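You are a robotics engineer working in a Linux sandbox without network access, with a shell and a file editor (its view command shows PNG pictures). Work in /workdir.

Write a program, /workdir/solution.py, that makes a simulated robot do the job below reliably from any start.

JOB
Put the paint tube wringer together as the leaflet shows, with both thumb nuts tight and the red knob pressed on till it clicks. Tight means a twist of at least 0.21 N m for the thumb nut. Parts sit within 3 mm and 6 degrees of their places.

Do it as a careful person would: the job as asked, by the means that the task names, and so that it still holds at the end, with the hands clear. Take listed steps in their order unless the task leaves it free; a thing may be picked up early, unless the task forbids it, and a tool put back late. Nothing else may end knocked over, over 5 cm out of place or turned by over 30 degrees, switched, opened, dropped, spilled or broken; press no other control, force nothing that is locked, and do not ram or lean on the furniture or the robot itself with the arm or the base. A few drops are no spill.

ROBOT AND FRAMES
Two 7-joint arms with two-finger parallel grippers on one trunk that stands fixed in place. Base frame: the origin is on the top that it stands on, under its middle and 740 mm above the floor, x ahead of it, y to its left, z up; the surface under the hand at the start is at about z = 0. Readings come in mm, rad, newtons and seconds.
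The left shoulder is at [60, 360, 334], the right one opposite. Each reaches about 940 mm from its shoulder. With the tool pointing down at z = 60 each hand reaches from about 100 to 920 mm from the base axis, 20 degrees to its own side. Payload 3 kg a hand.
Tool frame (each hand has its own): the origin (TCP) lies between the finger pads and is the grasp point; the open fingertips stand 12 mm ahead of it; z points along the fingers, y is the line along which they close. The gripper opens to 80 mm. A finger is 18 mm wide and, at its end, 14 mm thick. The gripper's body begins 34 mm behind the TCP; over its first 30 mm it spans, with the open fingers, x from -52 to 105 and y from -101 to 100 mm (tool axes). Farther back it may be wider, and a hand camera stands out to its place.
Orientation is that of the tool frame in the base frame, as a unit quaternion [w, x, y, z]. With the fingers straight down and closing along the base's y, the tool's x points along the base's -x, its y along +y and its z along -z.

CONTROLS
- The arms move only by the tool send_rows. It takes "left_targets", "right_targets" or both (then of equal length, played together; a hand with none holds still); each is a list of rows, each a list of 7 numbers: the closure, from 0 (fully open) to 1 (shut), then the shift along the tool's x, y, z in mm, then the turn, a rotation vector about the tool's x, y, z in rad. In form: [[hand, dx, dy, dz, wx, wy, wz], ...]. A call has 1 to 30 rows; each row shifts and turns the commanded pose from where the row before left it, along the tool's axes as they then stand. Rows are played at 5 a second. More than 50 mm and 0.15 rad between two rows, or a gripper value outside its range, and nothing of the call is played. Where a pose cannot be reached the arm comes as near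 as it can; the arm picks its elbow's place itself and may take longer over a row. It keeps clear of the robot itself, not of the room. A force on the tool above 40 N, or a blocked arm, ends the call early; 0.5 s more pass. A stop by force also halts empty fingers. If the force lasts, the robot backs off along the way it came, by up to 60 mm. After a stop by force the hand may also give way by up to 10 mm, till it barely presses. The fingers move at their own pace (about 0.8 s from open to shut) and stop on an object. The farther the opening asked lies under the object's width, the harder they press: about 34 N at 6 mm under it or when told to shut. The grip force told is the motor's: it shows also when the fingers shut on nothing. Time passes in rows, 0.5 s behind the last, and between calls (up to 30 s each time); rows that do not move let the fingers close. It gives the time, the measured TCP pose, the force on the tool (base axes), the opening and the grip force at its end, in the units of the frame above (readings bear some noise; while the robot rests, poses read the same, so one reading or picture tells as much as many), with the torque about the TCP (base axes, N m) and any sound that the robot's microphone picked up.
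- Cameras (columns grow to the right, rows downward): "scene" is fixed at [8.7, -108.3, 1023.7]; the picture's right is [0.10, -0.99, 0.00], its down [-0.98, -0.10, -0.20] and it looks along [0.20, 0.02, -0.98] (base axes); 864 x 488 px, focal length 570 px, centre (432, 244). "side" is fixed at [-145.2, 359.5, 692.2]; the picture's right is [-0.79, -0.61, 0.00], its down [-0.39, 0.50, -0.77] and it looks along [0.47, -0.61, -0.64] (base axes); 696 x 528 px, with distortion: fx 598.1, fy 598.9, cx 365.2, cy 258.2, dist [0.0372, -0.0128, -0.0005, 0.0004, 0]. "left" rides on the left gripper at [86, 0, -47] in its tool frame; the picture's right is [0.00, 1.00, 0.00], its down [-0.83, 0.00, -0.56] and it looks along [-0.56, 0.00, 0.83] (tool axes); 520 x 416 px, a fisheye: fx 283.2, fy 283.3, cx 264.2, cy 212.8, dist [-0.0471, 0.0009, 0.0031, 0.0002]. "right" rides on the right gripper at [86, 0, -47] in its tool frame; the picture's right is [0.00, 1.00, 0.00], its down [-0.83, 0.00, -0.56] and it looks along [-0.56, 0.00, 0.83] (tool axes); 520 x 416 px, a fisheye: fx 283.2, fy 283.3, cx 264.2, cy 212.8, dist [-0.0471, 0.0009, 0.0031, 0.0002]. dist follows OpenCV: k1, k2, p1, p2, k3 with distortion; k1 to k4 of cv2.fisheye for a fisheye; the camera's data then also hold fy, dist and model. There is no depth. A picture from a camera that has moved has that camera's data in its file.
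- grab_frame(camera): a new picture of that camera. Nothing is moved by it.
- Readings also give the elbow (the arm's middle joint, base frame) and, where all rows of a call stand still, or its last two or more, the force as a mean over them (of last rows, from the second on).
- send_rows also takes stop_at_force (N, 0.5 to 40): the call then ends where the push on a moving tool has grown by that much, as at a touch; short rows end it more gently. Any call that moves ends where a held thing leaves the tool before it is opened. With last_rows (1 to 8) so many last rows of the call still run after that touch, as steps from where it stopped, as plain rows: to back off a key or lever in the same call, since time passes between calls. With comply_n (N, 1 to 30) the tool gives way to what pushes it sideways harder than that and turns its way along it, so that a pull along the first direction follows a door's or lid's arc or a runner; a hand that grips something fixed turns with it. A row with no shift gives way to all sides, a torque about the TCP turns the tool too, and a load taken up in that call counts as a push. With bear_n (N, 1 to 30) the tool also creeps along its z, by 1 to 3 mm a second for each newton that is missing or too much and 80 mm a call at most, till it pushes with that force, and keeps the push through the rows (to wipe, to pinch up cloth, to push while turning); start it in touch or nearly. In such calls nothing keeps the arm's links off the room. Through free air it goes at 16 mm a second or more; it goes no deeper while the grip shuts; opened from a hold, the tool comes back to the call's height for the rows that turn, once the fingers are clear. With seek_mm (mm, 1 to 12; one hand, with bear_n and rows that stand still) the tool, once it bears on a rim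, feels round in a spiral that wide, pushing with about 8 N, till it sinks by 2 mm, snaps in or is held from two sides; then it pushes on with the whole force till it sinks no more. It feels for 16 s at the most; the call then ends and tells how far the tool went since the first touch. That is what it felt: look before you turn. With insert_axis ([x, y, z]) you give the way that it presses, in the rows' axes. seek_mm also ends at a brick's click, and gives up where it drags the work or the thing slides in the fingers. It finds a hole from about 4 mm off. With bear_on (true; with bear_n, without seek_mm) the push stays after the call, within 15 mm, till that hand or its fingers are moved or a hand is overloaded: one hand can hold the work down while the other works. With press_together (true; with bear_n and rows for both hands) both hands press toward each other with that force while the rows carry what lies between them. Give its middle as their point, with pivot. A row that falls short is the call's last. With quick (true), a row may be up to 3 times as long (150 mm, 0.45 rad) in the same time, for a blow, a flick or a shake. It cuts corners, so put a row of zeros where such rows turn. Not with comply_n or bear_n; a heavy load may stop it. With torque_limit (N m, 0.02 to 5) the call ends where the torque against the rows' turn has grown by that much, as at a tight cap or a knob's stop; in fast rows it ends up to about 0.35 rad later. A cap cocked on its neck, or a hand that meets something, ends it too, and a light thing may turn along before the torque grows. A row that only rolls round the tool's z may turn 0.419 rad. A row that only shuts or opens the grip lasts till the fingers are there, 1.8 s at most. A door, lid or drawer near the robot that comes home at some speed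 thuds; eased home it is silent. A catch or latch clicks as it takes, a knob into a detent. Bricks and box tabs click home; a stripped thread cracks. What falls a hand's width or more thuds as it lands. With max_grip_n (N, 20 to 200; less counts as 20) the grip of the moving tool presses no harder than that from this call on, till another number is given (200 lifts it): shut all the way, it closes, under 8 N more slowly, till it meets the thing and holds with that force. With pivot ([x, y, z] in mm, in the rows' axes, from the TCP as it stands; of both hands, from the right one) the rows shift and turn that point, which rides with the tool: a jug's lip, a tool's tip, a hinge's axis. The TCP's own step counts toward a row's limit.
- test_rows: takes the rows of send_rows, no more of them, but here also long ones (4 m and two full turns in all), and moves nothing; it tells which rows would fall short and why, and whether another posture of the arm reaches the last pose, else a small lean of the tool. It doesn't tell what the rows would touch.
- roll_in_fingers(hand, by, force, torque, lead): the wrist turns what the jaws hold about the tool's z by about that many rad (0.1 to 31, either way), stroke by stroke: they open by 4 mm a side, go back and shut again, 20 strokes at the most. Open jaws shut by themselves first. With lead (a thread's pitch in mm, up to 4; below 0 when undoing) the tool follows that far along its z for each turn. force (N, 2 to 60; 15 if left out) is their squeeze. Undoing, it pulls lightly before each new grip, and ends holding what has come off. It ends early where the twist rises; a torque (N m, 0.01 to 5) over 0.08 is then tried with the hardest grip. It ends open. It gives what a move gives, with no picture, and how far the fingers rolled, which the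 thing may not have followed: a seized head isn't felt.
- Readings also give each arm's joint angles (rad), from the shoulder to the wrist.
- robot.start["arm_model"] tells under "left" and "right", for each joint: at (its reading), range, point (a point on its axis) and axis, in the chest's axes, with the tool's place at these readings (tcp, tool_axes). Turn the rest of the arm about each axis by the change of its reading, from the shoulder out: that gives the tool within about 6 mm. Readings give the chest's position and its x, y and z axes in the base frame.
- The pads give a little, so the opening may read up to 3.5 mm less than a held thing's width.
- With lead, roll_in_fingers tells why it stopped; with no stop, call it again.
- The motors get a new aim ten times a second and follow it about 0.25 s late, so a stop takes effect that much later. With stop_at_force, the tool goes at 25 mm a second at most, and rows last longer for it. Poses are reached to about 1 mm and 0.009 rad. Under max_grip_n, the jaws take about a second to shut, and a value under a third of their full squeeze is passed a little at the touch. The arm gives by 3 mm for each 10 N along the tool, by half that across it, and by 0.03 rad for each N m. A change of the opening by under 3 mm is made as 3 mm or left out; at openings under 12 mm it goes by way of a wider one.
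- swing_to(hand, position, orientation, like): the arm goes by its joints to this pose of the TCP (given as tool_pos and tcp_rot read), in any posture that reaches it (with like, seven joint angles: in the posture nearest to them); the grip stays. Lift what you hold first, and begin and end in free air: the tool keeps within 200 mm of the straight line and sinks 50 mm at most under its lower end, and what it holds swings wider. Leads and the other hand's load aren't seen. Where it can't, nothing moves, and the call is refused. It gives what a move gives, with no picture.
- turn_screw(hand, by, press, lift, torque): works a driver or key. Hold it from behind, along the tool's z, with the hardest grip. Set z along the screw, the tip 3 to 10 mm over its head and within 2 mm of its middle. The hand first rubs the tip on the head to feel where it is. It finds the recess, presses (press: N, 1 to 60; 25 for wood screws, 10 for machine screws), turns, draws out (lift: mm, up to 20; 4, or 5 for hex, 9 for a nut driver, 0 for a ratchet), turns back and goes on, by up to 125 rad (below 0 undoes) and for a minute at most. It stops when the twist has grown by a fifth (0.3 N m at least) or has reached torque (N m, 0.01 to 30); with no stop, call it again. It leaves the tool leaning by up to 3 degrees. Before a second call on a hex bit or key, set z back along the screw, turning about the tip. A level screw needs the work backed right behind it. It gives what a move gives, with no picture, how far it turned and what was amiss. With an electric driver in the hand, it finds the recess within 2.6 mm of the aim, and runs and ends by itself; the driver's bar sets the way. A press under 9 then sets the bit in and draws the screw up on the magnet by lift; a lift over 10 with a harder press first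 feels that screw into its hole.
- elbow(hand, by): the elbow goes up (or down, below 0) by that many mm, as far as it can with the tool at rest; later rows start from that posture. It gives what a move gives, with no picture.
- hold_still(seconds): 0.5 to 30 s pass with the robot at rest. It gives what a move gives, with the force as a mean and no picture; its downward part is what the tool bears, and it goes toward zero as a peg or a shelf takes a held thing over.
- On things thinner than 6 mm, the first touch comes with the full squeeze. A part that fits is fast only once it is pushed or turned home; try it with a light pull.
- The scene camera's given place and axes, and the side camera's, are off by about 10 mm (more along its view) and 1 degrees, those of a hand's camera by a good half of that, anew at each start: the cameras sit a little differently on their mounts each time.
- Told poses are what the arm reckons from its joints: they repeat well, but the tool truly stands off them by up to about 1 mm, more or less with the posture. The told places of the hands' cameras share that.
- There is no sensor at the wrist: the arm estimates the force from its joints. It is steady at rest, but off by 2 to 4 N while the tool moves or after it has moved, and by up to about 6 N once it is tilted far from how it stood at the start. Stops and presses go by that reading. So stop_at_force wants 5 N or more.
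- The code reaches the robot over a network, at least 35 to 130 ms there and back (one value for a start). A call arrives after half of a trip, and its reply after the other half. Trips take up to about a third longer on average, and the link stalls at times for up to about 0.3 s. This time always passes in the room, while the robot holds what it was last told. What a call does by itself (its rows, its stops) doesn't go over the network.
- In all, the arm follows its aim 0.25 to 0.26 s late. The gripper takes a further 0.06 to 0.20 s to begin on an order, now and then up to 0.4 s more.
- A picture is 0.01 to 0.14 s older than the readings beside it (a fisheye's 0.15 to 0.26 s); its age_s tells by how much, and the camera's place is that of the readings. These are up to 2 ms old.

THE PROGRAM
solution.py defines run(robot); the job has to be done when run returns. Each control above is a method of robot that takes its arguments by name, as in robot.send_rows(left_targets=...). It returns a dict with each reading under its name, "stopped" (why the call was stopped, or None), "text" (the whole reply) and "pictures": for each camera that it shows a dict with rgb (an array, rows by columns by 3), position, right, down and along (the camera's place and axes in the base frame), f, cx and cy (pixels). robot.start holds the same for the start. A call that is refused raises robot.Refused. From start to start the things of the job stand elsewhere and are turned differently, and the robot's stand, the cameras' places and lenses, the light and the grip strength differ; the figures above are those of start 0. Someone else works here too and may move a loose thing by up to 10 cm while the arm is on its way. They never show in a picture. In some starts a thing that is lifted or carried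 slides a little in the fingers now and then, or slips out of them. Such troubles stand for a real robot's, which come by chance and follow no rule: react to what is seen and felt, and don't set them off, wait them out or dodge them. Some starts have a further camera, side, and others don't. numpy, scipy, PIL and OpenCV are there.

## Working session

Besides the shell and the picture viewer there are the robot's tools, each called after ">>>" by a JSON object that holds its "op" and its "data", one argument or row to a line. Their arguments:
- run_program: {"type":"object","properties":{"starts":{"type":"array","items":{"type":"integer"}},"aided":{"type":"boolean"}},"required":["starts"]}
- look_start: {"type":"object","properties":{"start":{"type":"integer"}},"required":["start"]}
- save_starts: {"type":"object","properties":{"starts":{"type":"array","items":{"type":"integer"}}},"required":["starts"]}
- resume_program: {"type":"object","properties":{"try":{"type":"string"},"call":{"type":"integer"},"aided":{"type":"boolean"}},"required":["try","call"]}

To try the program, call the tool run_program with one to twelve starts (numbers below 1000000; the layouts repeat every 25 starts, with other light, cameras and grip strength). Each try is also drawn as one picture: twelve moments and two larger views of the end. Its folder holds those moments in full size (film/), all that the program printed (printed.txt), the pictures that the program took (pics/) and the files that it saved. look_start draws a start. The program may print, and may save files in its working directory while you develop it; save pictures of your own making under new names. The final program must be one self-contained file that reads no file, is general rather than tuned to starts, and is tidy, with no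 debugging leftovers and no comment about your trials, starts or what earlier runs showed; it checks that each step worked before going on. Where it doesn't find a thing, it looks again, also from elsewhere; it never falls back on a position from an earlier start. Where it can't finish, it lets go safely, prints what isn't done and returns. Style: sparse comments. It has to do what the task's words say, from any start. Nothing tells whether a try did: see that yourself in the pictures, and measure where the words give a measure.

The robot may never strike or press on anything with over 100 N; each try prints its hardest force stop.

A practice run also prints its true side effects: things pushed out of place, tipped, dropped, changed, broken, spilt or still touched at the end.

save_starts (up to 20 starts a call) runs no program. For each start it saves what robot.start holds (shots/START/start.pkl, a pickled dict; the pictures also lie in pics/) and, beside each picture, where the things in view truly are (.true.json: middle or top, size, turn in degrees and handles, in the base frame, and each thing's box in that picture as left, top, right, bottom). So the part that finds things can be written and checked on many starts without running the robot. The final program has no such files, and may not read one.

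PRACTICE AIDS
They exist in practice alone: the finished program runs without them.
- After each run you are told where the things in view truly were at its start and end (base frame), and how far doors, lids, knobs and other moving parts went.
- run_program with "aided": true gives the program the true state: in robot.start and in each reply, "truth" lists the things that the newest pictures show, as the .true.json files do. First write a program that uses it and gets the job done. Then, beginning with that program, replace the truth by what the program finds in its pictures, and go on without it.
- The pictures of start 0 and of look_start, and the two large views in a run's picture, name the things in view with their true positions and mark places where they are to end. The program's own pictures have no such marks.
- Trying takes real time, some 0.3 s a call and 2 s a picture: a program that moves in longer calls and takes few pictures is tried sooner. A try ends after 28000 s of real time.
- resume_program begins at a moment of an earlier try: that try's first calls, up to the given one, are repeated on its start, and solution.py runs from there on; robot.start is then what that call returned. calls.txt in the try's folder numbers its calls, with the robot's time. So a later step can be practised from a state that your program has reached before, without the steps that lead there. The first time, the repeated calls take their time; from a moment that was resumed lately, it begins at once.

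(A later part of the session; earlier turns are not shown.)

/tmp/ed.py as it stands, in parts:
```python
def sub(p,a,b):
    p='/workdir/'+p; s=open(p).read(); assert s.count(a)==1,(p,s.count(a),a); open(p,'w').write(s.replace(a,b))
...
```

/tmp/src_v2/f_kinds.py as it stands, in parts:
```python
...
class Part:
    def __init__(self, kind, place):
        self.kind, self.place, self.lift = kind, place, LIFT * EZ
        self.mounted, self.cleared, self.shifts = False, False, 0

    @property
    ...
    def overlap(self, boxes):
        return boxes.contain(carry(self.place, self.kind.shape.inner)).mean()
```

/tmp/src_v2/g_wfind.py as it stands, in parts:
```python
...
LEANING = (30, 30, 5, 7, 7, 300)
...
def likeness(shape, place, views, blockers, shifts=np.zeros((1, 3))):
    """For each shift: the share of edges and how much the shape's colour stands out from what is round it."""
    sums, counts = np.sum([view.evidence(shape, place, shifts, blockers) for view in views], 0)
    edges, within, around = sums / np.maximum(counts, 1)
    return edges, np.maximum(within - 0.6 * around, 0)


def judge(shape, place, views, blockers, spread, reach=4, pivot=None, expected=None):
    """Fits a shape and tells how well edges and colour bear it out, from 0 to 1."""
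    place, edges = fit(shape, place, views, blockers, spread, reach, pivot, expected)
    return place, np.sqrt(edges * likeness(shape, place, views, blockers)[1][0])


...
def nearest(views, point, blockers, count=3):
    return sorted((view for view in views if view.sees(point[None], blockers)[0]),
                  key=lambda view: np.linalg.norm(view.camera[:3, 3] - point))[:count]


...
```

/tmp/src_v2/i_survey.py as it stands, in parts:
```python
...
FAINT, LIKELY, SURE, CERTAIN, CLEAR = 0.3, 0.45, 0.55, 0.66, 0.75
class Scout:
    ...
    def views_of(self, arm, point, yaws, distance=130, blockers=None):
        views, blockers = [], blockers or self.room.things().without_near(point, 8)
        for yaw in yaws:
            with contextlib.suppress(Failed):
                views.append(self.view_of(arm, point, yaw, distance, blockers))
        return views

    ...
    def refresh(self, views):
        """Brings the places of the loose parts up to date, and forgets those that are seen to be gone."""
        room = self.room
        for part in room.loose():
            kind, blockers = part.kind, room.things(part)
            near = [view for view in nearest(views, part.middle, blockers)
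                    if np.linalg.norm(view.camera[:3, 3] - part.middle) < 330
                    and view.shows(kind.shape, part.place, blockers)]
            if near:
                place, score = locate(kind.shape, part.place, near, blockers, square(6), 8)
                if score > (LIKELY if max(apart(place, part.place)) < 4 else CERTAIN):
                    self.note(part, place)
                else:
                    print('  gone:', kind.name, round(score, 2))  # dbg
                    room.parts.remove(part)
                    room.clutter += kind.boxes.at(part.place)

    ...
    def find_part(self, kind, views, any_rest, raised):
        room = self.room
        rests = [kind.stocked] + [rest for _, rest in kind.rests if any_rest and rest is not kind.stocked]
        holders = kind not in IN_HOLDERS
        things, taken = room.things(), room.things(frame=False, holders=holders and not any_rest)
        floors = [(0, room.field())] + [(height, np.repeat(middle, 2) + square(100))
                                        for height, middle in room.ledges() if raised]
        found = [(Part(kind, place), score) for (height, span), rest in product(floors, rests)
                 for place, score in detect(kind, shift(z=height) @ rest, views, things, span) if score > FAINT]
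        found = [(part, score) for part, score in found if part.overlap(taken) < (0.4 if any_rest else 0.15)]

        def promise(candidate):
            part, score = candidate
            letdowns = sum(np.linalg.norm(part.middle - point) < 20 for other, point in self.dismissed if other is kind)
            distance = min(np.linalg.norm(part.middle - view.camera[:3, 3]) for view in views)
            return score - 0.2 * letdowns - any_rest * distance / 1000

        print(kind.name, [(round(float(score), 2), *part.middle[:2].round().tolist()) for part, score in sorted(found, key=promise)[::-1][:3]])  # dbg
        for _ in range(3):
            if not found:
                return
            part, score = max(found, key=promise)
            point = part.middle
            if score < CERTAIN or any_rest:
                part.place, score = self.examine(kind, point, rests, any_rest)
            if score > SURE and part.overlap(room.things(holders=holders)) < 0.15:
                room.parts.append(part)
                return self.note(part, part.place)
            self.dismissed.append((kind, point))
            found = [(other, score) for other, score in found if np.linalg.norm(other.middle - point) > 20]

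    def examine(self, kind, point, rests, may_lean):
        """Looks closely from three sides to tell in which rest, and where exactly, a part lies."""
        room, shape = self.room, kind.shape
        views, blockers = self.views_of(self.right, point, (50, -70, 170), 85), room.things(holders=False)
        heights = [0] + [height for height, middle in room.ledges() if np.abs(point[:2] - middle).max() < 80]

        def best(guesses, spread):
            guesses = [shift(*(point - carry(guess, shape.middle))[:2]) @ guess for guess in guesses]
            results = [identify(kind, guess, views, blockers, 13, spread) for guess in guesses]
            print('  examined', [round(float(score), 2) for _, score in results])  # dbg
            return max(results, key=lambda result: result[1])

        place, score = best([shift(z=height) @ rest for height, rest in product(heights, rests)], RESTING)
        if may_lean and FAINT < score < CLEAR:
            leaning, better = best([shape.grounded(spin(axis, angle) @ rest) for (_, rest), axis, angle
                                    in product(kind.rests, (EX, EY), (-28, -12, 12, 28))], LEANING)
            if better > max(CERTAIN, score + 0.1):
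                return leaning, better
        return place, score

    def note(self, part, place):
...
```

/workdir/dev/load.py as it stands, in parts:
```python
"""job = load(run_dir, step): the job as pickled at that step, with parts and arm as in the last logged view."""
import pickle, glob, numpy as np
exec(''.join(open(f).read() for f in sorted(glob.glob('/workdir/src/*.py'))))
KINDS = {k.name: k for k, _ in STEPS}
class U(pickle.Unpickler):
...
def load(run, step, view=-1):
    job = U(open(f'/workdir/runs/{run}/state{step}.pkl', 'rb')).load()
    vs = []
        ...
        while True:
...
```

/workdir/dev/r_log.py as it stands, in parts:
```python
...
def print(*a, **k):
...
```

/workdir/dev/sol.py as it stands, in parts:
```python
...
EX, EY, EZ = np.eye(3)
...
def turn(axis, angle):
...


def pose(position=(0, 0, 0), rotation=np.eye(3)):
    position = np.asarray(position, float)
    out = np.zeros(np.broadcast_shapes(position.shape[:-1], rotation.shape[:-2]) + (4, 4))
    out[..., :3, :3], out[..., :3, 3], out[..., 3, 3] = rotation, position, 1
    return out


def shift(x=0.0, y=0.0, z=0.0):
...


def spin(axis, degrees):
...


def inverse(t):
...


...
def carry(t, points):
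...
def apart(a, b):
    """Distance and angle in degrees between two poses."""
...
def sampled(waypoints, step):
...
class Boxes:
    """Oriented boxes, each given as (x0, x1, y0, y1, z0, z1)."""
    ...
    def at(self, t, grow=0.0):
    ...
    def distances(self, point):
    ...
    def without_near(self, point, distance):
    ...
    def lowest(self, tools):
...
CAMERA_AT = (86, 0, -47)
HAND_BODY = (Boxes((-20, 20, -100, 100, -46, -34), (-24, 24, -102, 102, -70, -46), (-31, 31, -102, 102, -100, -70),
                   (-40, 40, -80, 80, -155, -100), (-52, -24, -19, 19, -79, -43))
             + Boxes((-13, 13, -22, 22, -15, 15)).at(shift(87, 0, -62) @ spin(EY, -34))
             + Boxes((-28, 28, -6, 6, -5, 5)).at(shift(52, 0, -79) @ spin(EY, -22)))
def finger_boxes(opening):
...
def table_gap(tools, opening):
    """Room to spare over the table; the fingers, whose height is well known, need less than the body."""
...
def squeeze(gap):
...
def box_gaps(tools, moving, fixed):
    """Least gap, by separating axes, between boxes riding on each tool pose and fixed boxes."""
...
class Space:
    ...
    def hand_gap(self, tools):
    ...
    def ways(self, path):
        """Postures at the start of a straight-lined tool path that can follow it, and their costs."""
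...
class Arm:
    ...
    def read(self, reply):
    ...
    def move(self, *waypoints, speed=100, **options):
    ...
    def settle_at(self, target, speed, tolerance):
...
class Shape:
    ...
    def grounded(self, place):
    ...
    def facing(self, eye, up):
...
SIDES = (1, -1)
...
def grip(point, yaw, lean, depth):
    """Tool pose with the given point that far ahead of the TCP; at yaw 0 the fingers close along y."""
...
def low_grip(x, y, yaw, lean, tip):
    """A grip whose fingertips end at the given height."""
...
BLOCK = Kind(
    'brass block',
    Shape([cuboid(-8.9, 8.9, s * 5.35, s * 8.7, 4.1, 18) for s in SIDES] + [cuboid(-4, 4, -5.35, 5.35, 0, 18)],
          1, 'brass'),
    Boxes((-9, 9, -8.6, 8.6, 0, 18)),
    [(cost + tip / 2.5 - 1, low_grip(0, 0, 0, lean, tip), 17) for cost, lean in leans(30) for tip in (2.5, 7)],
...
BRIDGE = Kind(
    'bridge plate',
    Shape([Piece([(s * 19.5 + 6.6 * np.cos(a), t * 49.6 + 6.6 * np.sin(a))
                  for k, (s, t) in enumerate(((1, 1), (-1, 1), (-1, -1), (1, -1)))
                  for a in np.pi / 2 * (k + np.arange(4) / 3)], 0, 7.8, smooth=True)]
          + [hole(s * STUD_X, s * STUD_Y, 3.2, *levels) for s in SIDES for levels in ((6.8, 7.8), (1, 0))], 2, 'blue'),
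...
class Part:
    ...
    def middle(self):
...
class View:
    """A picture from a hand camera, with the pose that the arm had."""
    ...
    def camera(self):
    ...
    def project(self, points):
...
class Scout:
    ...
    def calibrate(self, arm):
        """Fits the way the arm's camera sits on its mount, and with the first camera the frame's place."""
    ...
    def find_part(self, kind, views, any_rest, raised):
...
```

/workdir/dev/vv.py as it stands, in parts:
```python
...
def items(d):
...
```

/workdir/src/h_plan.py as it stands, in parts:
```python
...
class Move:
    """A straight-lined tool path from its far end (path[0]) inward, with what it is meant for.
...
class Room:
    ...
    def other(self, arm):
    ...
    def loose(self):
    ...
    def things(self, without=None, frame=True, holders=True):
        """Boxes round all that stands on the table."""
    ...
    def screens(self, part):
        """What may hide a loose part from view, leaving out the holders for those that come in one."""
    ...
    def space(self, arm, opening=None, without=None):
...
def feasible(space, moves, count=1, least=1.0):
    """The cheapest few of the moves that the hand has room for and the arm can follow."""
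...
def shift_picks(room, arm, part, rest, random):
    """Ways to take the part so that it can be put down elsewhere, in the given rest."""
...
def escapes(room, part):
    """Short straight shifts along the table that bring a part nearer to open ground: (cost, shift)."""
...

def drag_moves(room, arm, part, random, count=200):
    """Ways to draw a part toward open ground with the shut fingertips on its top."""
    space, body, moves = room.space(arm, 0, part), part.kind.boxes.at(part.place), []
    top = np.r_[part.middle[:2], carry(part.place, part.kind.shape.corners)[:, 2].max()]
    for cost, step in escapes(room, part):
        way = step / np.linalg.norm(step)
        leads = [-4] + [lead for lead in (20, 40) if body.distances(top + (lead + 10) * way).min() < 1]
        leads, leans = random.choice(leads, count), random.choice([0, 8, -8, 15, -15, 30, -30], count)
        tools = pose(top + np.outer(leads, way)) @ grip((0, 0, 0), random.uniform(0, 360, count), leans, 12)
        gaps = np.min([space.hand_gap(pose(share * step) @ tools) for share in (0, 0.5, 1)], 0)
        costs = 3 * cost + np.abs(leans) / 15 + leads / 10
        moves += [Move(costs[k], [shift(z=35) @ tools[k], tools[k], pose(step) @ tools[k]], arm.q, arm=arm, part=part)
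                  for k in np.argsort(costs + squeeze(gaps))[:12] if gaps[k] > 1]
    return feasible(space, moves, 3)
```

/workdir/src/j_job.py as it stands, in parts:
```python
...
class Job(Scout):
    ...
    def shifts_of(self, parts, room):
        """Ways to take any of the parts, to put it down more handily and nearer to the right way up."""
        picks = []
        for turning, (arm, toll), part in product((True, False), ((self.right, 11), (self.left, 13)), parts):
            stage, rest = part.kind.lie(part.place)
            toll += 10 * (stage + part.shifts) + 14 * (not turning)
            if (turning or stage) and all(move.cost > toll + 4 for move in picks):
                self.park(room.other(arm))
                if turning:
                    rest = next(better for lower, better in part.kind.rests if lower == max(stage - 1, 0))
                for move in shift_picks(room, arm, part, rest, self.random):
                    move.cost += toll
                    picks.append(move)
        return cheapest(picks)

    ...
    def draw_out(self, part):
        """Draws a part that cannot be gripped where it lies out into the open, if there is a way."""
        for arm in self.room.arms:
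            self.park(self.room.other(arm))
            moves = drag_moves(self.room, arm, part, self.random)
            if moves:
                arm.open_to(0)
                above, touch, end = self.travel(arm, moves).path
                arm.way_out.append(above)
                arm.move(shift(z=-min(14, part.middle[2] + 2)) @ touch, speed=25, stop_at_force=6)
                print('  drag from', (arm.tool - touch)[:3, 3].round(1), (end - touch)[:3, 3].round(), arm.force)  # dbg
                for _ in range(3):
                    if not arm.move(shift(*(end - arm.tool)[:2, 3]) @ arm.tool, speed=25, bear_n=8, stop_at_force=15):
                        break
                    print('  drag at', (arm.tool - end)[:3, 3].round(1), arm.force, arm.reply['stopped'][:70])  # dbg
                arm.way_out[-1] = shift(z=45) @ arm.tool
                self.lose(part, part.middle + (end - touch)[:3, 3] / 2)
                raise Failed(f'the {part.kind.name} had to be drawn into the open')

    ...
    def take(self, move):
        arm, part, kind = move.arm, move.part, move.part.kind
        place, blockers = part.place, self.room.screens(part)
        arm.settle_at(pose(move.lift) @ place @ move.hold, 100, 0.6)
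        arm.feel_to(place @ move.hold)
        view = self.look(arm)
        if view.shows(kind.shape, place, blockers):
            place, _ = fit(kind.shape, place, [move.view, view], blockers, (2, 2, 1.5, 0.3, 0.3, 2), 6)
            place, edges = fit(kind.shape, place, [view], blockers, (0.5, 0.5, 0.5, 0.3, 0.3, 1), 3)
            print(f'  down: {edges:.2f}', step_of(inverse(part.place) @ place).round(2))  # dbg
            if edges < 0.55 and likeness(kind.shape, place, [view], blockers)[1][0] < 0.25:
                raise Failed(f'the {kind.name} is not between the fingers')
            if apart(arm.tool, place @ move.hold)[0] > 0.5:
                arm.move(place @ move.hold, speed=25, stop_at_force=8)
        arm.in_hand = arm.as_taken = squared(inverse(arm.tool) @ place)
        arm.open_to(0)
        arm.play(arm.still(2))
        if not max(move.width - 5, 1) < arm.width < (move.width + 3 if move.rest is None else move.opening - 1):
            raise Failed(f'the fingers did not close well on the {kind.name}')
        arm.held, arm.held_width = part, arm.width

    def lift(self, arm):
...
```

```bash
cd /workdir && cat > /tmp/scene.py <<'EOF'
exec(open('/workdir/dev/load.py').read())
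import json, time
def scene(run, like, step, cal):
    job = load(like, step, None); room = job.room
    fs=sorted(glob.glob(f'/workdir/runs/{run}/pics/*_right.png')+glob.glob(f'/workdir/runs/{run}/pics/*_left.png'),key=lambda f:int(f.split('/')[-1].split('_')[0]))
    nominal = pose(CAMERA_AT, (turn(EY, np.radians(-34)) @ np.array([[0,-1,0],[1,0,0],[0,0,1.]])))
    cache={}
    def view(i):
        if i in cache: return cache[i]
        pic=json.load(open(fs[i].replace('.png','.json'))); pic['rgb']=cv2.imread(fs[i])[...,::-1].copy()
        arm=job.right if 'right' in fs[i] else job.left
        cam=pose(pic['position'], Rotation.from_matrix(np.array([pic[k] for k in ('right','down','along')]).T).as_matrix())
        keep=arm.tool,arm.q,arm.width
        arm.tool=cam@inverse(nominal); arm.width=30
        v=View(pic,arm,room.other(arm)); v.robot=(HAND_BODY+finger_boxes(30)).at(arm.tool).without_near(v.told[:3,3],20)
        arm.tool,arm.q,arm.width=keep
        cache[i]=v; return v
    job.views_of=lambda *a,**k:[view(i) for i in cal]
    job.calibrate(job.right)
    return job, view
def draw(views, items, name='/tmp/sheet.png'):
    ims=[]
    for v in views:
        im=cv2.resize(v.rgb[...,::-1],None,fx=1.5,fy=1.5)
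        for (shape,place),c in zip(items,[(0,255,255),(0,0,255),(255,0,255),(255,255,255)]):
            idx=shape.facing(carry(inverse(place),v.camera[:3,3]),place[2,:3])
            for p in v.project(carry(place,shape.points[idx])): cv2.circle(im,tuple((1.5*p).round().astype(int).tolist()),1,c,-1)
        ims.append(im[40:540,130:650])
    while len(ims)%3: ims.append(ims[0]*0)
    cv2.imwrite(name,np.vstack([np.hstack(ims[i:i+3]) for i in range(0,len(ims),3)]))
EOF
cat > /tmp/t7.py <<'EOF'
exec(open('/tmp/scene.py').read())
job,view=scene('066_start7918','061_start6018',4,[8,9,10,11]); room=job.room
room.parts=[p for p in room.parts if p.kind is not BRIDGE]
print([(p.kind.name,p.middle.round(),p.mounted) for p in room.parts])
job.views_of=lambda *a,**k:[view(i) for i in (115,116,117)]
job.tumbled.add(BRIDGE)
t=time.time(); job.find_part(BRIDGE,[view(i) for i in (112,113,114)],True,False); print(time.time()-t)
job.views_of=lambda *a,**k:[view(i) for i in (118,119,120)]
b=[p for p in room.parts if p.kind is BRIDGE]
for p in b: print(p.place, p.middle)
draw([view(i) for i in (112,113,114,115,116,117)],[(BRIDGE.shape,p.place) for p in b])
EOF
python3 /tmp/t7.py
```

```text
right camera fitted, share 0.74 0 [-0.44  5.86  3.59 -0.    0.01  0.  ] [ 310.3 -250.3    0.3] 0.18
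[('long roller', array([ 311., -260.,   44.]), True), ('short roller', array([ 311., -250.,   68.]), True), ('red knob', array([378., -55.,  29.]), False), ('tube guide', array([ 397., -236.,    8.]), False), ('brass block', array([ 311., -205.,   81.]), True), ('brass block', array([ 311., -295.,   81.]), True), ('thumb nut', array([ 332., -549.,    7.]), False), ('thumb nut', array([ 319., -601.,    7.]), False)]
bridge plate [(0.57, 330.0, -180.0), (0.45, 350.0, -233.0), (0.35, 335.0, -197.0)]
  examined [0.0, 0.38, 0.0, 0.27, 0.33, 0.31]
  examined [0.29, 0.34, 0.34, 0.3, 0.32, 0.31, 0.31, 0.32, 0.4, 0.4, 0.36, 0.32, 0.35, 0.38, 0.39, 0.32, 0.3, 0.32, 0.33, 0.29, 0.29, 0.37, 0.37, 0.29]
  examined [0.0, 0.41, 0.0, 0.48, 0.35, 0.42]
  examined [0.41, 0.45, 0.46, 0.41, 0.51, 0.0, 0.17, 0.49, 0.37, 0.62, 0.62, 0.48, 0.36, 0.44, 0.45, 0.37, 0.41, 0.51, 0.48, 0.41, 0.45, 0.47, 0.47, 0.45]
  examined [0.0, 0.42, 0.0, 0.54, 0.42, 0.48]
  examined [0.38, 0.54, 0.54, 0.43, 0.5, 0.56, 0.56, 0.5, 0.47, 0.54, 0.59, 0.47, 0.4, 0.47, 0.46, 0.41, 0.0, 0.42, 0.42, 0.0, 0.4, 0.45, 0.44, 0.4]
332.223872423172
```

View /tmp/sheet.png

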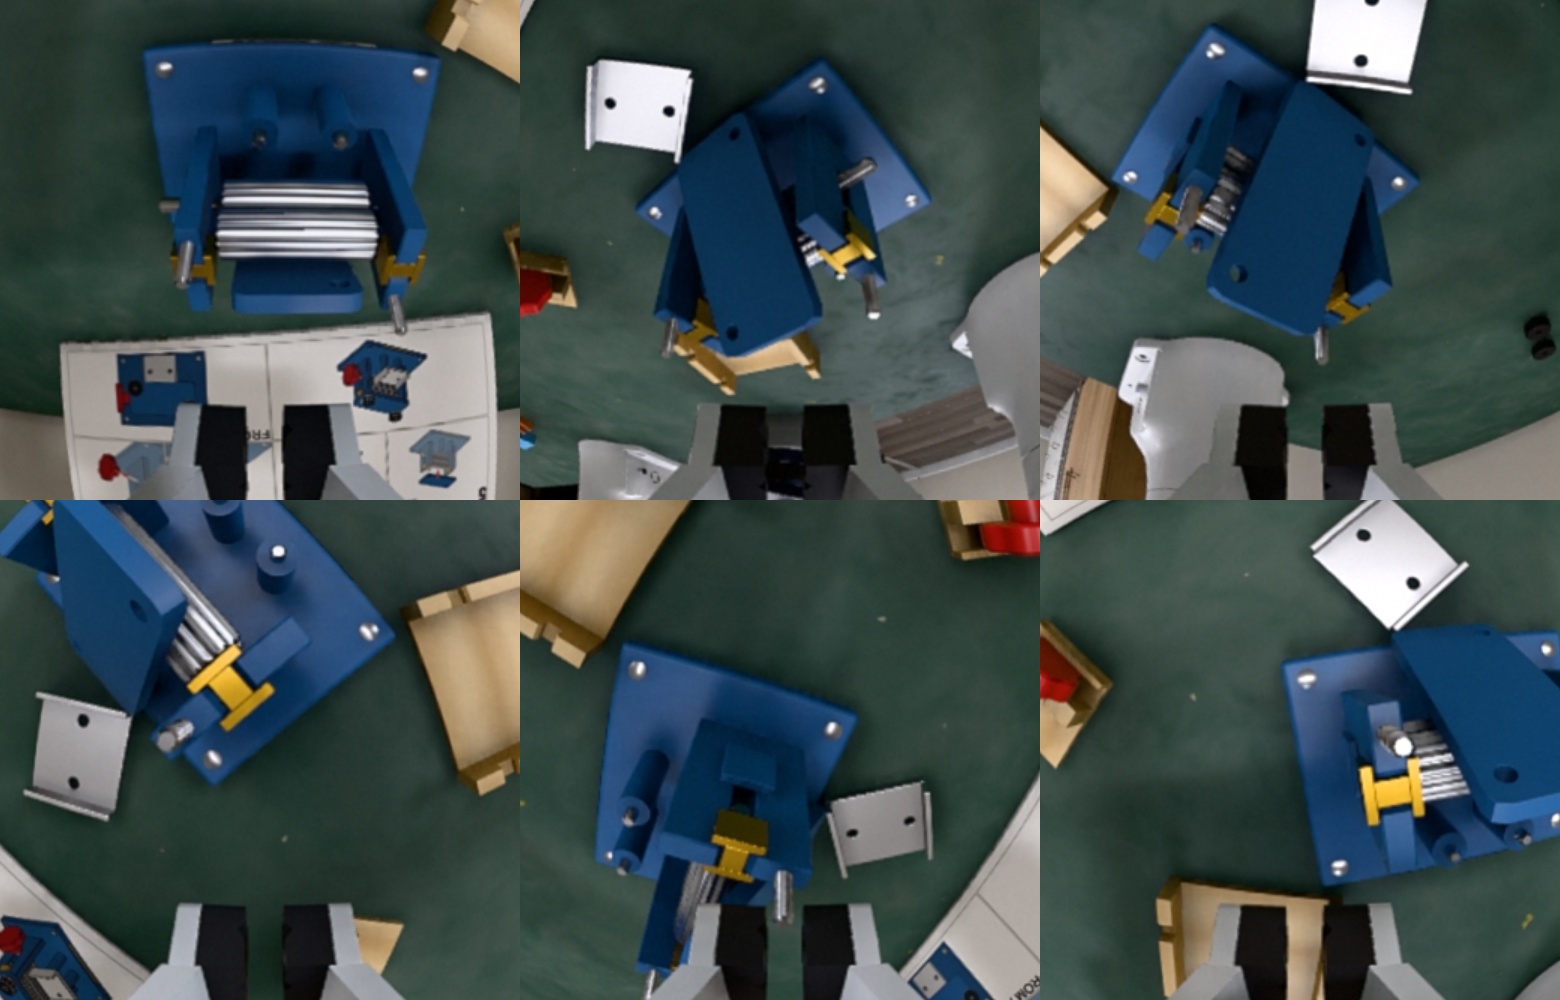

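```bash
cd /workdir && cat > /tmp/mine.py <<'EOF'
import pickle,glob,collections
seen=collections.OrderedDict()
for f in sorted(glob.glob('/workdir/runs/*/views.pkl')):
    run=f.split('/')[-2]; prev={}
    with open(f,'rb') as h:
        i=-1
        while True:
            try: v=pickle.load(h); i+=1
            except Exception: break
            if len(v)<5 or not v[2]: continue
            fr=v[4].get('frame')
            for t in v[2]:
                if t['name'] in('bridge plate','tube guide','long axle roller','short axle roller','red hand knob') and v[4].get('held') in (None,False) and fr is not None:
                    key=(run,t['name'][:6],tuple(int(round(c/4)) for c in t['centre']))
                    seen.setdefault(key,[t,[round(t['centre'][0]-fr[0,3]),round(t['centre'][1]-fr[1,3])],i,0])[3]+=1
for (run,n,_),(t,rel,i,c) in seen.items():
    z=t['centre'][2]; tilt=t.get('tilt',0)
    if c>=3 and ((n=='bridge' and not (z<5 or (abs(z-95)<2 and abs(rel[0])+abs(rel[1])<5))) or (n=='tube g' and not (z<9.5 or abs(z-58)<1.5))): print(run,n,rel,z,'yaw',t.get('yaw'),'tilt',tilt,t.get('foot_top_z'),'view',i,c)
EOF
python3 /tmp/mine.py; grep -c "bridge plate slipped" runs/*/out.txt | grep -v ":0" | awk -F: '{s+=$2} END {print s}'; nproc
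```

```text
33
2Traceback (most recent call last):
  File "/tmp/mine.py", line 11, in <module>
    fr=v[4].get('frame')
       ^^^^^^^^
AttributeError: 'tuple' object has no attribute 'get'
```

```bash
cd /workdir && sed -i "s/if len(v)<5 or not v\[2\]: continue/if len(v)<5 or not v[2] or not isinstance(v[4],dict): continue/" /tmp/mine.py && python3 /tmp/mine.py
```

```text
035_start3 tube g [-69, 0] 36.0 yaw -89.0 tilt 90 [10.0, 62.0] view 120 124
035_start8 tube g [60, -164] 26.0 yaw 30.0 tilt 90 [0.0, 52.0] view 153 76
038_start14 tube g [35, -167] 26.0 yaw 30.0 tilt 90 [0.0, 52.0] view 166 14
039_start17 bridge [127, -118] 13.0 yaw 143.0 tilt 12 [0.0, 26.0] view 88 46
040_start20 bridge [-43, -320] 18.0 yaw -94.0 tilt 15 [-1.0, 36.0] view 12 8
040_start20 bridge [-9, -294] 17.0 yaw -180.0 tilt 12 [0.0, 34.0] view 21 23
040_start20 tube g [-89, 59] 15.0 yaw -149.0 tilt 11 [0.0, 30.0] view 30 11
040_start20 bridge [57, -1] 12.0 yaw -177.0 tilt 8 [0.0, 25.0] view 45 15
040_start20 tube g [-161, -378] 17.0 yaw -27.0 tilt 19 [0.0, 33.0] view 64 126
040_start3 bridge [-91, -237] 13.0 yaw -83.0 tilt 21 [0.0, 26.0] view 12 8
040_start3 tube g [57, 1] 15.0 yaw -1.0 tilt 15 [0.0, 30.0] view 24 12
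040_start3 tube g [76, -423] 18.0 yaw 150.0 tilt 22 [0.0, 36.0] view 48 35
061_start6012 bridge [-9, -189] 56.0 yaw -12.0 tilt 90 [0.0, 112.0] view 115 9
063_start6021 bridge [41, -156] 17.0 yaw -46.0 tilt 12 [0.0, 34.0] view 0 65
065_start6037 bridge [74, -17] 16.0 yaw 88.0 tilt 13 [-1.0, 32.0] view 44 6
065_start6071 bridge [68, -5] 14.0 yaw -107.0 tilt 10 [0.0, 29.0] view 42 36
065_start6071 bridge [84, -77] 14.0 yaw -110.0 tilt 10 [0.0, 28.0] view 78 83
```

```bash
cd /workdir && cat > /tmp/t6.py <<'EOF'
exec(open('/workdir/dev/load.py').read())
import time
job = load('061_start6000', 3, None); room = job.room
part = [p for p in room.loose() if p.kind is BLOCK][0]
r=np.random.default_rng(0); arm=job.right
for bearing in (-47,-90,10,60):
  for R in (88,97,105,115,125,140):
    out_=turn(EZ,np.radians(bearing))@EX
    part.place = pose(arm.chain.foot+R*out_)@spin(EZ,-5)
    if box_gaps(part.place[None],BLOCK.boxes,room.things(part))[0]<0: print(bearing,R,'in something'); continue
    pick=[len(shift_picks(room,a,part,BLOCK.rests[0][1],r)) for a in room.arms]
    sp=room.space(arm,0,part); res={}
    n=4000; yaw=r.uniform(0,360,n); lean=r.uniform(-65,65,n)
    tools=grip((0,0,0),yaw,lean,12); tools=pose(np.outer(-finger_boxes(0).lowest(tools),EZ))@tools
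    edge=tools@pose(np.c_[9*np.sign(-tools[:,2,0]),np.zeros(n),np.full(n,12.)])
    t=pose(part.middle*[1,1,0]+18*EZ+5*out_-edge[:,:3,3]*[1,1,0])@tools
    g=np.minimum(sp.hand_gap(t),table_gap(t,0)); k=np.argsort(-g)[:25]
    ok=[i for i in k if g[i]>1 and len(sp.ways([shift(z=35)@t[i],t[i],pose(50*out_)@t[i]])[0])]
    res['drag']=(round(float(g.max()),1),len(ok), [round(lean[i]) for i in ok[:2]])
    best=(-99,0)
    for a in (60,75,90,-60,-75,-90):
        way=turn(EZ,np.radians(bearing+a))@EX
        for y in (90,-90):
          for l in (30,45,55,-30,-45,-55):
            t=pose(part.middle*[1,1,0]-30*way+5*out_)@low_grip(0,0,bearing+a+y,l,2.5)
            path=[shift(z=35)@t,t,pose(80*way)@t]
            g=min(sp.hand_gap(sampled(path,10)).min(),table_gap(t[None],0)[0])
            if g>best[0]: best=(round(float(g),1),a,l,len(sp.ways(path)[0]))
    print(bearing,R,'pick',pick,res,'push',best,flush=True)
EOF
python3 /tmp/t6.py
```

```text
-47 88 pick [0, 0] {'drag': (-5.2, 0, [])} push (-10.6, -90, -55, 52)
-47 97 pick [0, 0] {'drag': (2.9, 17, [-61, -62])} push (-4.2, -90, -55, 50)
-47 105 pick [0, 0] {'drag': (9.4, 23, [-56, -57])} push (-2.1, 90, 30, 19)
-47 115 pick [22, 0] {'drag': (12.5, 17, [-54, -53])} push (5.5, -90, 30, 11)
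-47 125 pick [23, 0] {'drag': (17.0, 15, [-50, -50])} push (5.5, -90, 30, 0)
-47 140 pick [6, 0] {'drag': (21.0, 10, [26, 26])} push (5.5, -90, 30, 0)
-90 88 in something
-90 97 in something
-90 105 in something
-90 115 pick [14, 0] {'drag': (14.4, 0, [])} push (5.5, -90, 30, 6)
-90 125 pick [7, 0] {'drag': (17.8, 0, [])} push (5.5, -90, 30, 0)
-90 140 pick [5, 0] {'drag': (21.0, 2, [-46, 24])} push (5.5, -75, 30, 0)
10 88 pick [0, 0] {'drag': (-11.5, 0, [])} push (-17.2, 90, -55, 41)
10 97 pick [0, 0] {'drag': (-3.0, 0, [])} push (-9.8, -90, -55, 38)
10 105 pick [0, 0] {'drag': (2.9, 4, [-57, -56])} push (-8.7, 90, 30, 10)
10 115 pick [0, 0] {'drag': (7.3, 22, [-54, -53])} push (0.8, 90, 30, 6)
10 125 pick [7, 0] {'drag': (10.0, 17, [-50, -52])} push (2.4, -90, -45, 50)
10 140 pick [11, 0] {'drag': (18.8, 6, [-46, 26])} push (5.5, -75, 30, 0)
60 88 pick [0, 0] {'drag': (-15.5, 0, [])} push (-19.0, -90, 45, 0)
60 97 pick [0, 0] {'drag': (-7.3, 0, [])} push (-17.7, -90, -55, 0)
60 105 pick [0, 0] {'drag': (-2.2, 0, [])} push (-12.0, -90, 30, 0)
60 115 pick [0, 0] {'drag': (5.5, 4, [-57, -59])} push (-6.5, -75, 30, 2)
60 125 in something
60 140 in something
```

```bash
cd /workdir && cp -r src /tmp/src_v3 && python3 - <<'EOF'
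import sys; sys.path.insert(0,'/tmp')
from ed import sub
s=open('/workdir/src/h_plan.py').read()
i=s.index('def drag_moves')
s=s[:i]+'''def drag_moves(room, arm, part, random, count=250):
    """Ways to draw a part toward open ground with the lower edge of the shut fingertips on its top."""
    space, body, moves = room.space(arm, 0, part), part.kind.boxes.at(part.place), []
    top = np.r_[part.middle[:2], carry(part.place, part.kind.shape.corners)[:, 2].max()]
    for cost, step in escapes(room, part):
        way = step / np.linalg.norm(step)
        leads = [0] + [lead for lead in (5, 20, 40) if body.distances(part.middle + 1.3 * lead * way).min() < 1]
        leads = random.choice(leads, count)
        slants = random.choice([0, 8, 15, 30, 45, 55, 62], count) * random.choice(SIDES, count)
        tools = pose(top + np.outer(leads, way)) @ grip((0, 0, 0), random.uniform(0, 360, count), slants, 12)
        tools = tools @ pose(np.outer(9 * np.sign(tools[:, 2, 0].round(2)), EX))
        gaps = np.min([table_gap(tools, 0)] + [space.hand_gap(pose(share * step) @ tools) for share in (0, 0.5, 1)], 0)
        costs = np.where(gaps > 1, 3 * cost + np.abs(slants) / 15 + leads / 10, np.inf)
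        moves += [Move(costs[k], [shift(z=35) @ tools[k], tools[k], pose(step) @ tools[k]], arm.q, arm=arm, part=part)
                  for k in np.argsort(costs + squeeze(gaps))[:12] if gaps[k] > 1]
    return feasible(space, moves, 3)


'''
open('/workdir/src/h_plan.py','w').write(s)
sub('src/j_job.py','''                for _ in range(3):
                    if not arm.move(shift(*(end - arm.tool)[:2, 3]) @ arm.tool, speed=25, bear_n=8, stop_at_force=15):
                        break
''','''                for _ in range(3):
                    if not arm.move(shift(*(end - arm.tool)[:2, 3]) @ arm.tool, speed=25, stop_at_force=15,
                                    bear_n=8, insert_axis=(-arm.tool[2, :3]).tolist()):
                        break
''')
sub('src/j_job.py','''            toll += 10 * (stage + part.shifts) + 14 * (not turning)
''','''            openness = room.things(part).distances(part.middle).min()
            toll += 10 * (stage + part.shifts) + max(14, openness / 3) * (not turning)
''')
sub('src/j_job.py','''        place, blockers = part.place, self.room.screens(part)
        arm.settle_at(pose(move.lift)''','''        place, blockers, part.doubted = part.place, self.room.screens(part), True
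        arm.settle_at(pose(move.lift)''')
sub('src/j_job.py','''        arm.held, arm.held_width = part, arm.width
''','''        arm.held, arm.held_width, part.doubted = part, arm.width, False
''')
sub('src/f_kinds.py','''        self.mounted, self.cleared, self.shifts = False, False, 0
''','''        self.mounted = self.cleared = self.doubted = False
        self.shifts = 0
''')
sub('src/i_survey.py','''                if score > (LIKELY if max(apart(place, part.place)) < 4 else CERTAIN):''',
'''                if score > (CERTAIN if part.doubted or max(apart(place, part.place)) > 4 else LIKELY):''')
sub('src/i_survey.py','''        found = [(part, score) for part, score in found if part.overlap(taken)''','''        if kind is BRIDGE and any_rest and all(score < CLEAR for _, score in found):
            found += [(Part(kind, place), score) for place, score in detect_propped(kind, views, room.frame, things)]
        found = [(part, score) for part, score in found if part.overlap(taken)''')
sub('src/i_survey.py','''self.examine(kind, point, rests, any_rest)''','''self.examine(part, rests, any_rest)''')
sub('src/i_survey.py','''    def examine(self, kind, point, rests, may_lean):''','''    def examine(self, part, rests, may_lean):''')
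sub('src/i_survey.py','''        room, shape = self.room, kind.shape
        views, blockers = self.views_of(self.right, point, (50''','''        room, kind, shape, point = self.room, part.kind, part.kind.shape, part.middle
        views, blockers = self.views_of(self.right, point, (50''')
sub('src/i_survey.py','''        if may_lean and FAINT < score < CLEAR:
            leaning, better = best([shape.grounded(spin(axis, angle) @ rest) for (_, rest), axis, angle
                                    in product(kind.rests, (EX, EY), (-28, -12, 12, 28))], LEANING)
            if better > max(CERTAIN, score + 0.1):
                return leaning, better
        return place, score
''','''        tilted = [shape.grounded(spin(axis, angle) @ rest)
                  for (_, rest), axis, angle in product(kind.rests, (EX, EY), (-28, -12, 12, 28))]
        for guesses in ([part.place], tilted):
            if may_lean and FAINT < score < CLEAR:
                leaning, better = best(guesses, LEANING)
                if better > max(CERTAIN, score + 0.1):
                    return leaning, better
        return place, score
''')
s=open('/workdir/src/g_wfind.py').read()
s=s.rstrip('\n')+'''


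def detect_propped(kind, views, frame, things):
    """Places where a flat part may stand steeply against the frame, as (place, score)."""
    shape, grid, tries = kind.shape, np.mgrid[-72:73:4, -50:41:3, :1].reshape(3, -1).T, []
    views = nearest(views, carry(frame, (0, 0, 120)), things)
    for yaw, tilt in product(range(0, 360, 10), (48, 58, 68, 78)) if views else ():
        axes = frame @ spin(EZ, yaw)
        place, shifts = axes @ shift(0, -60, 4) @ shape.grounded(spin(EX, tilt)), grid @ axes[:3, :3].T
        shifts = shifts[np.abs(box_gaps(pose(shifts) @ place, kind.boxes, things)) < 3]
        if len(shifts):
            scores = np.prod(likeness(shape, place, views, Boxes(), shifts), 0)
            tries.append((scores.max(), pose(shifts[scores.argmax()]) @ place))
    over = shift(*shape.middle) @ spin(EY, 180) @ shift(*-shape.middle)
    return [judge(shape, place @ side, views, things, LEANING, 6)
            for _, place in sorted(tries, key=lambda result: -result[0])[:4] for side in (np.eye(4), over)]


'''
open('/workdir/src/g_wfind.py','w').write(s)
EOF
cat > /tmp/t7.py <<'EOF'
exec(open('/tmp/scene.py').read())
job,view=scene('066_start7918','061_start6018',4,[8,9,10,11]); room=job.room
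room.parts=[p for p in room.parts if p.kind is not BRIDGE]
for ids in ((112,113,114),(109,110,111),(132,133,134),(149,150,151),(163,164,165),(192,193,194),(197,198,199)):
    t=time.time(); f=detect_propped(BRIDGE,[view(i) for i in ids],room.frame,room.things())
    print(ids,round(time.time()-t),[(round(float(s),2),carry(p,BRIDGE.shape.middle).round().tolist(),p[:3,2].round(2).tolist()) for p,s in sorted(f,key=lambda x:-x[1])[:3]],flush=True)
    if ids[0]==112: best=max(f,key=lambda x:x[1])[0]
draw([view(i) for i in (112,113,114,115,116,117)],[(BRIDGE.shape,best)])
pickle.dump(best,open('/tmp/best.pkl','wb'))
EOF
python3 /tmp/t7.py
```

```text
right camera fitted, share 0.74 0 [-0.44  5.86  3.59 -0.    0.01  0.  ] [ 310.3 -250.3    0.3] 0.18
(112, 113, 114) 6 [(0.38, [254.0, -234.0, 53.0], [-0.84, 0.03, 0.54]), (0.38, [339.0, -259.0, 58.0], [-0.93, 0.01, -0.36]), (0.37, [339.0, -262.0, 57.0], [0.94, -0.0, 0.35])]
(109, 110, 111) 6 [(0.47, [340.0, -255.0, 61.0], [0.95, 0.03, 0.32]), (0.45, [336.0, -256.0, 61.0], [0.93, -0.03, 0.37]), (0.44, [336.0, -255.0, 61.0], [-0.92, 0.05, -0.38])]
(132, 133, 134) 6 [(0.43, [338.0, -253.0, 61.0], [-0.92, -0.03, -0.39]), (0.42, [338.0, -253.0, 61.0], [0.92, 0.03, 0.39]), (0.4, [312.0, -188.0, 59.0], [-0.01, 0.99, 0.15])]
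(149, 150, 151) 5 [(0.47, [310.0, -187.0, 59.0], [-0.02, -0.99, -0.15]), (0.44, [311.0, -188.0, 59.0], [0.0, 0.99, 0.16]), (0.43, [354.0, -246.0, 52.0], [-0.77, -0.08, -0.63])]
(163, 164, 165) 5 [(0.47, [355.0, -246.0, 53.0], [0.74, 0.09, 0.66]), (0.47, [356.0, -246.0, 52.0], [-0.76, -0.1, -0.65]), (0.31, [351.0, -233.0, 56.0], [0.79, 0.3, 0.54])]
(192, 193, 194) 6 [(0.39, [335.0, -269.0, 56.0], [0.95, 0.01, 0.32]), (0.39, [338.0, -266.0, 55.0], [-0.92, 0.01, -0.39]), (0.38, [410.0, -256.0, 41.0], [0.72, 0.0, 0.69])]
(197, 198, 199) 6 [(0.4, [388.0, -248.0, 43.0], [0.55, -0.36, 0.75]), (0.39, [409.0, -256.0, 44.0], [0.73, 0.01, 0.69]), (0.39, [335.0, -269.0, 55.0], [0.94, -0.04, 0.35])]
```

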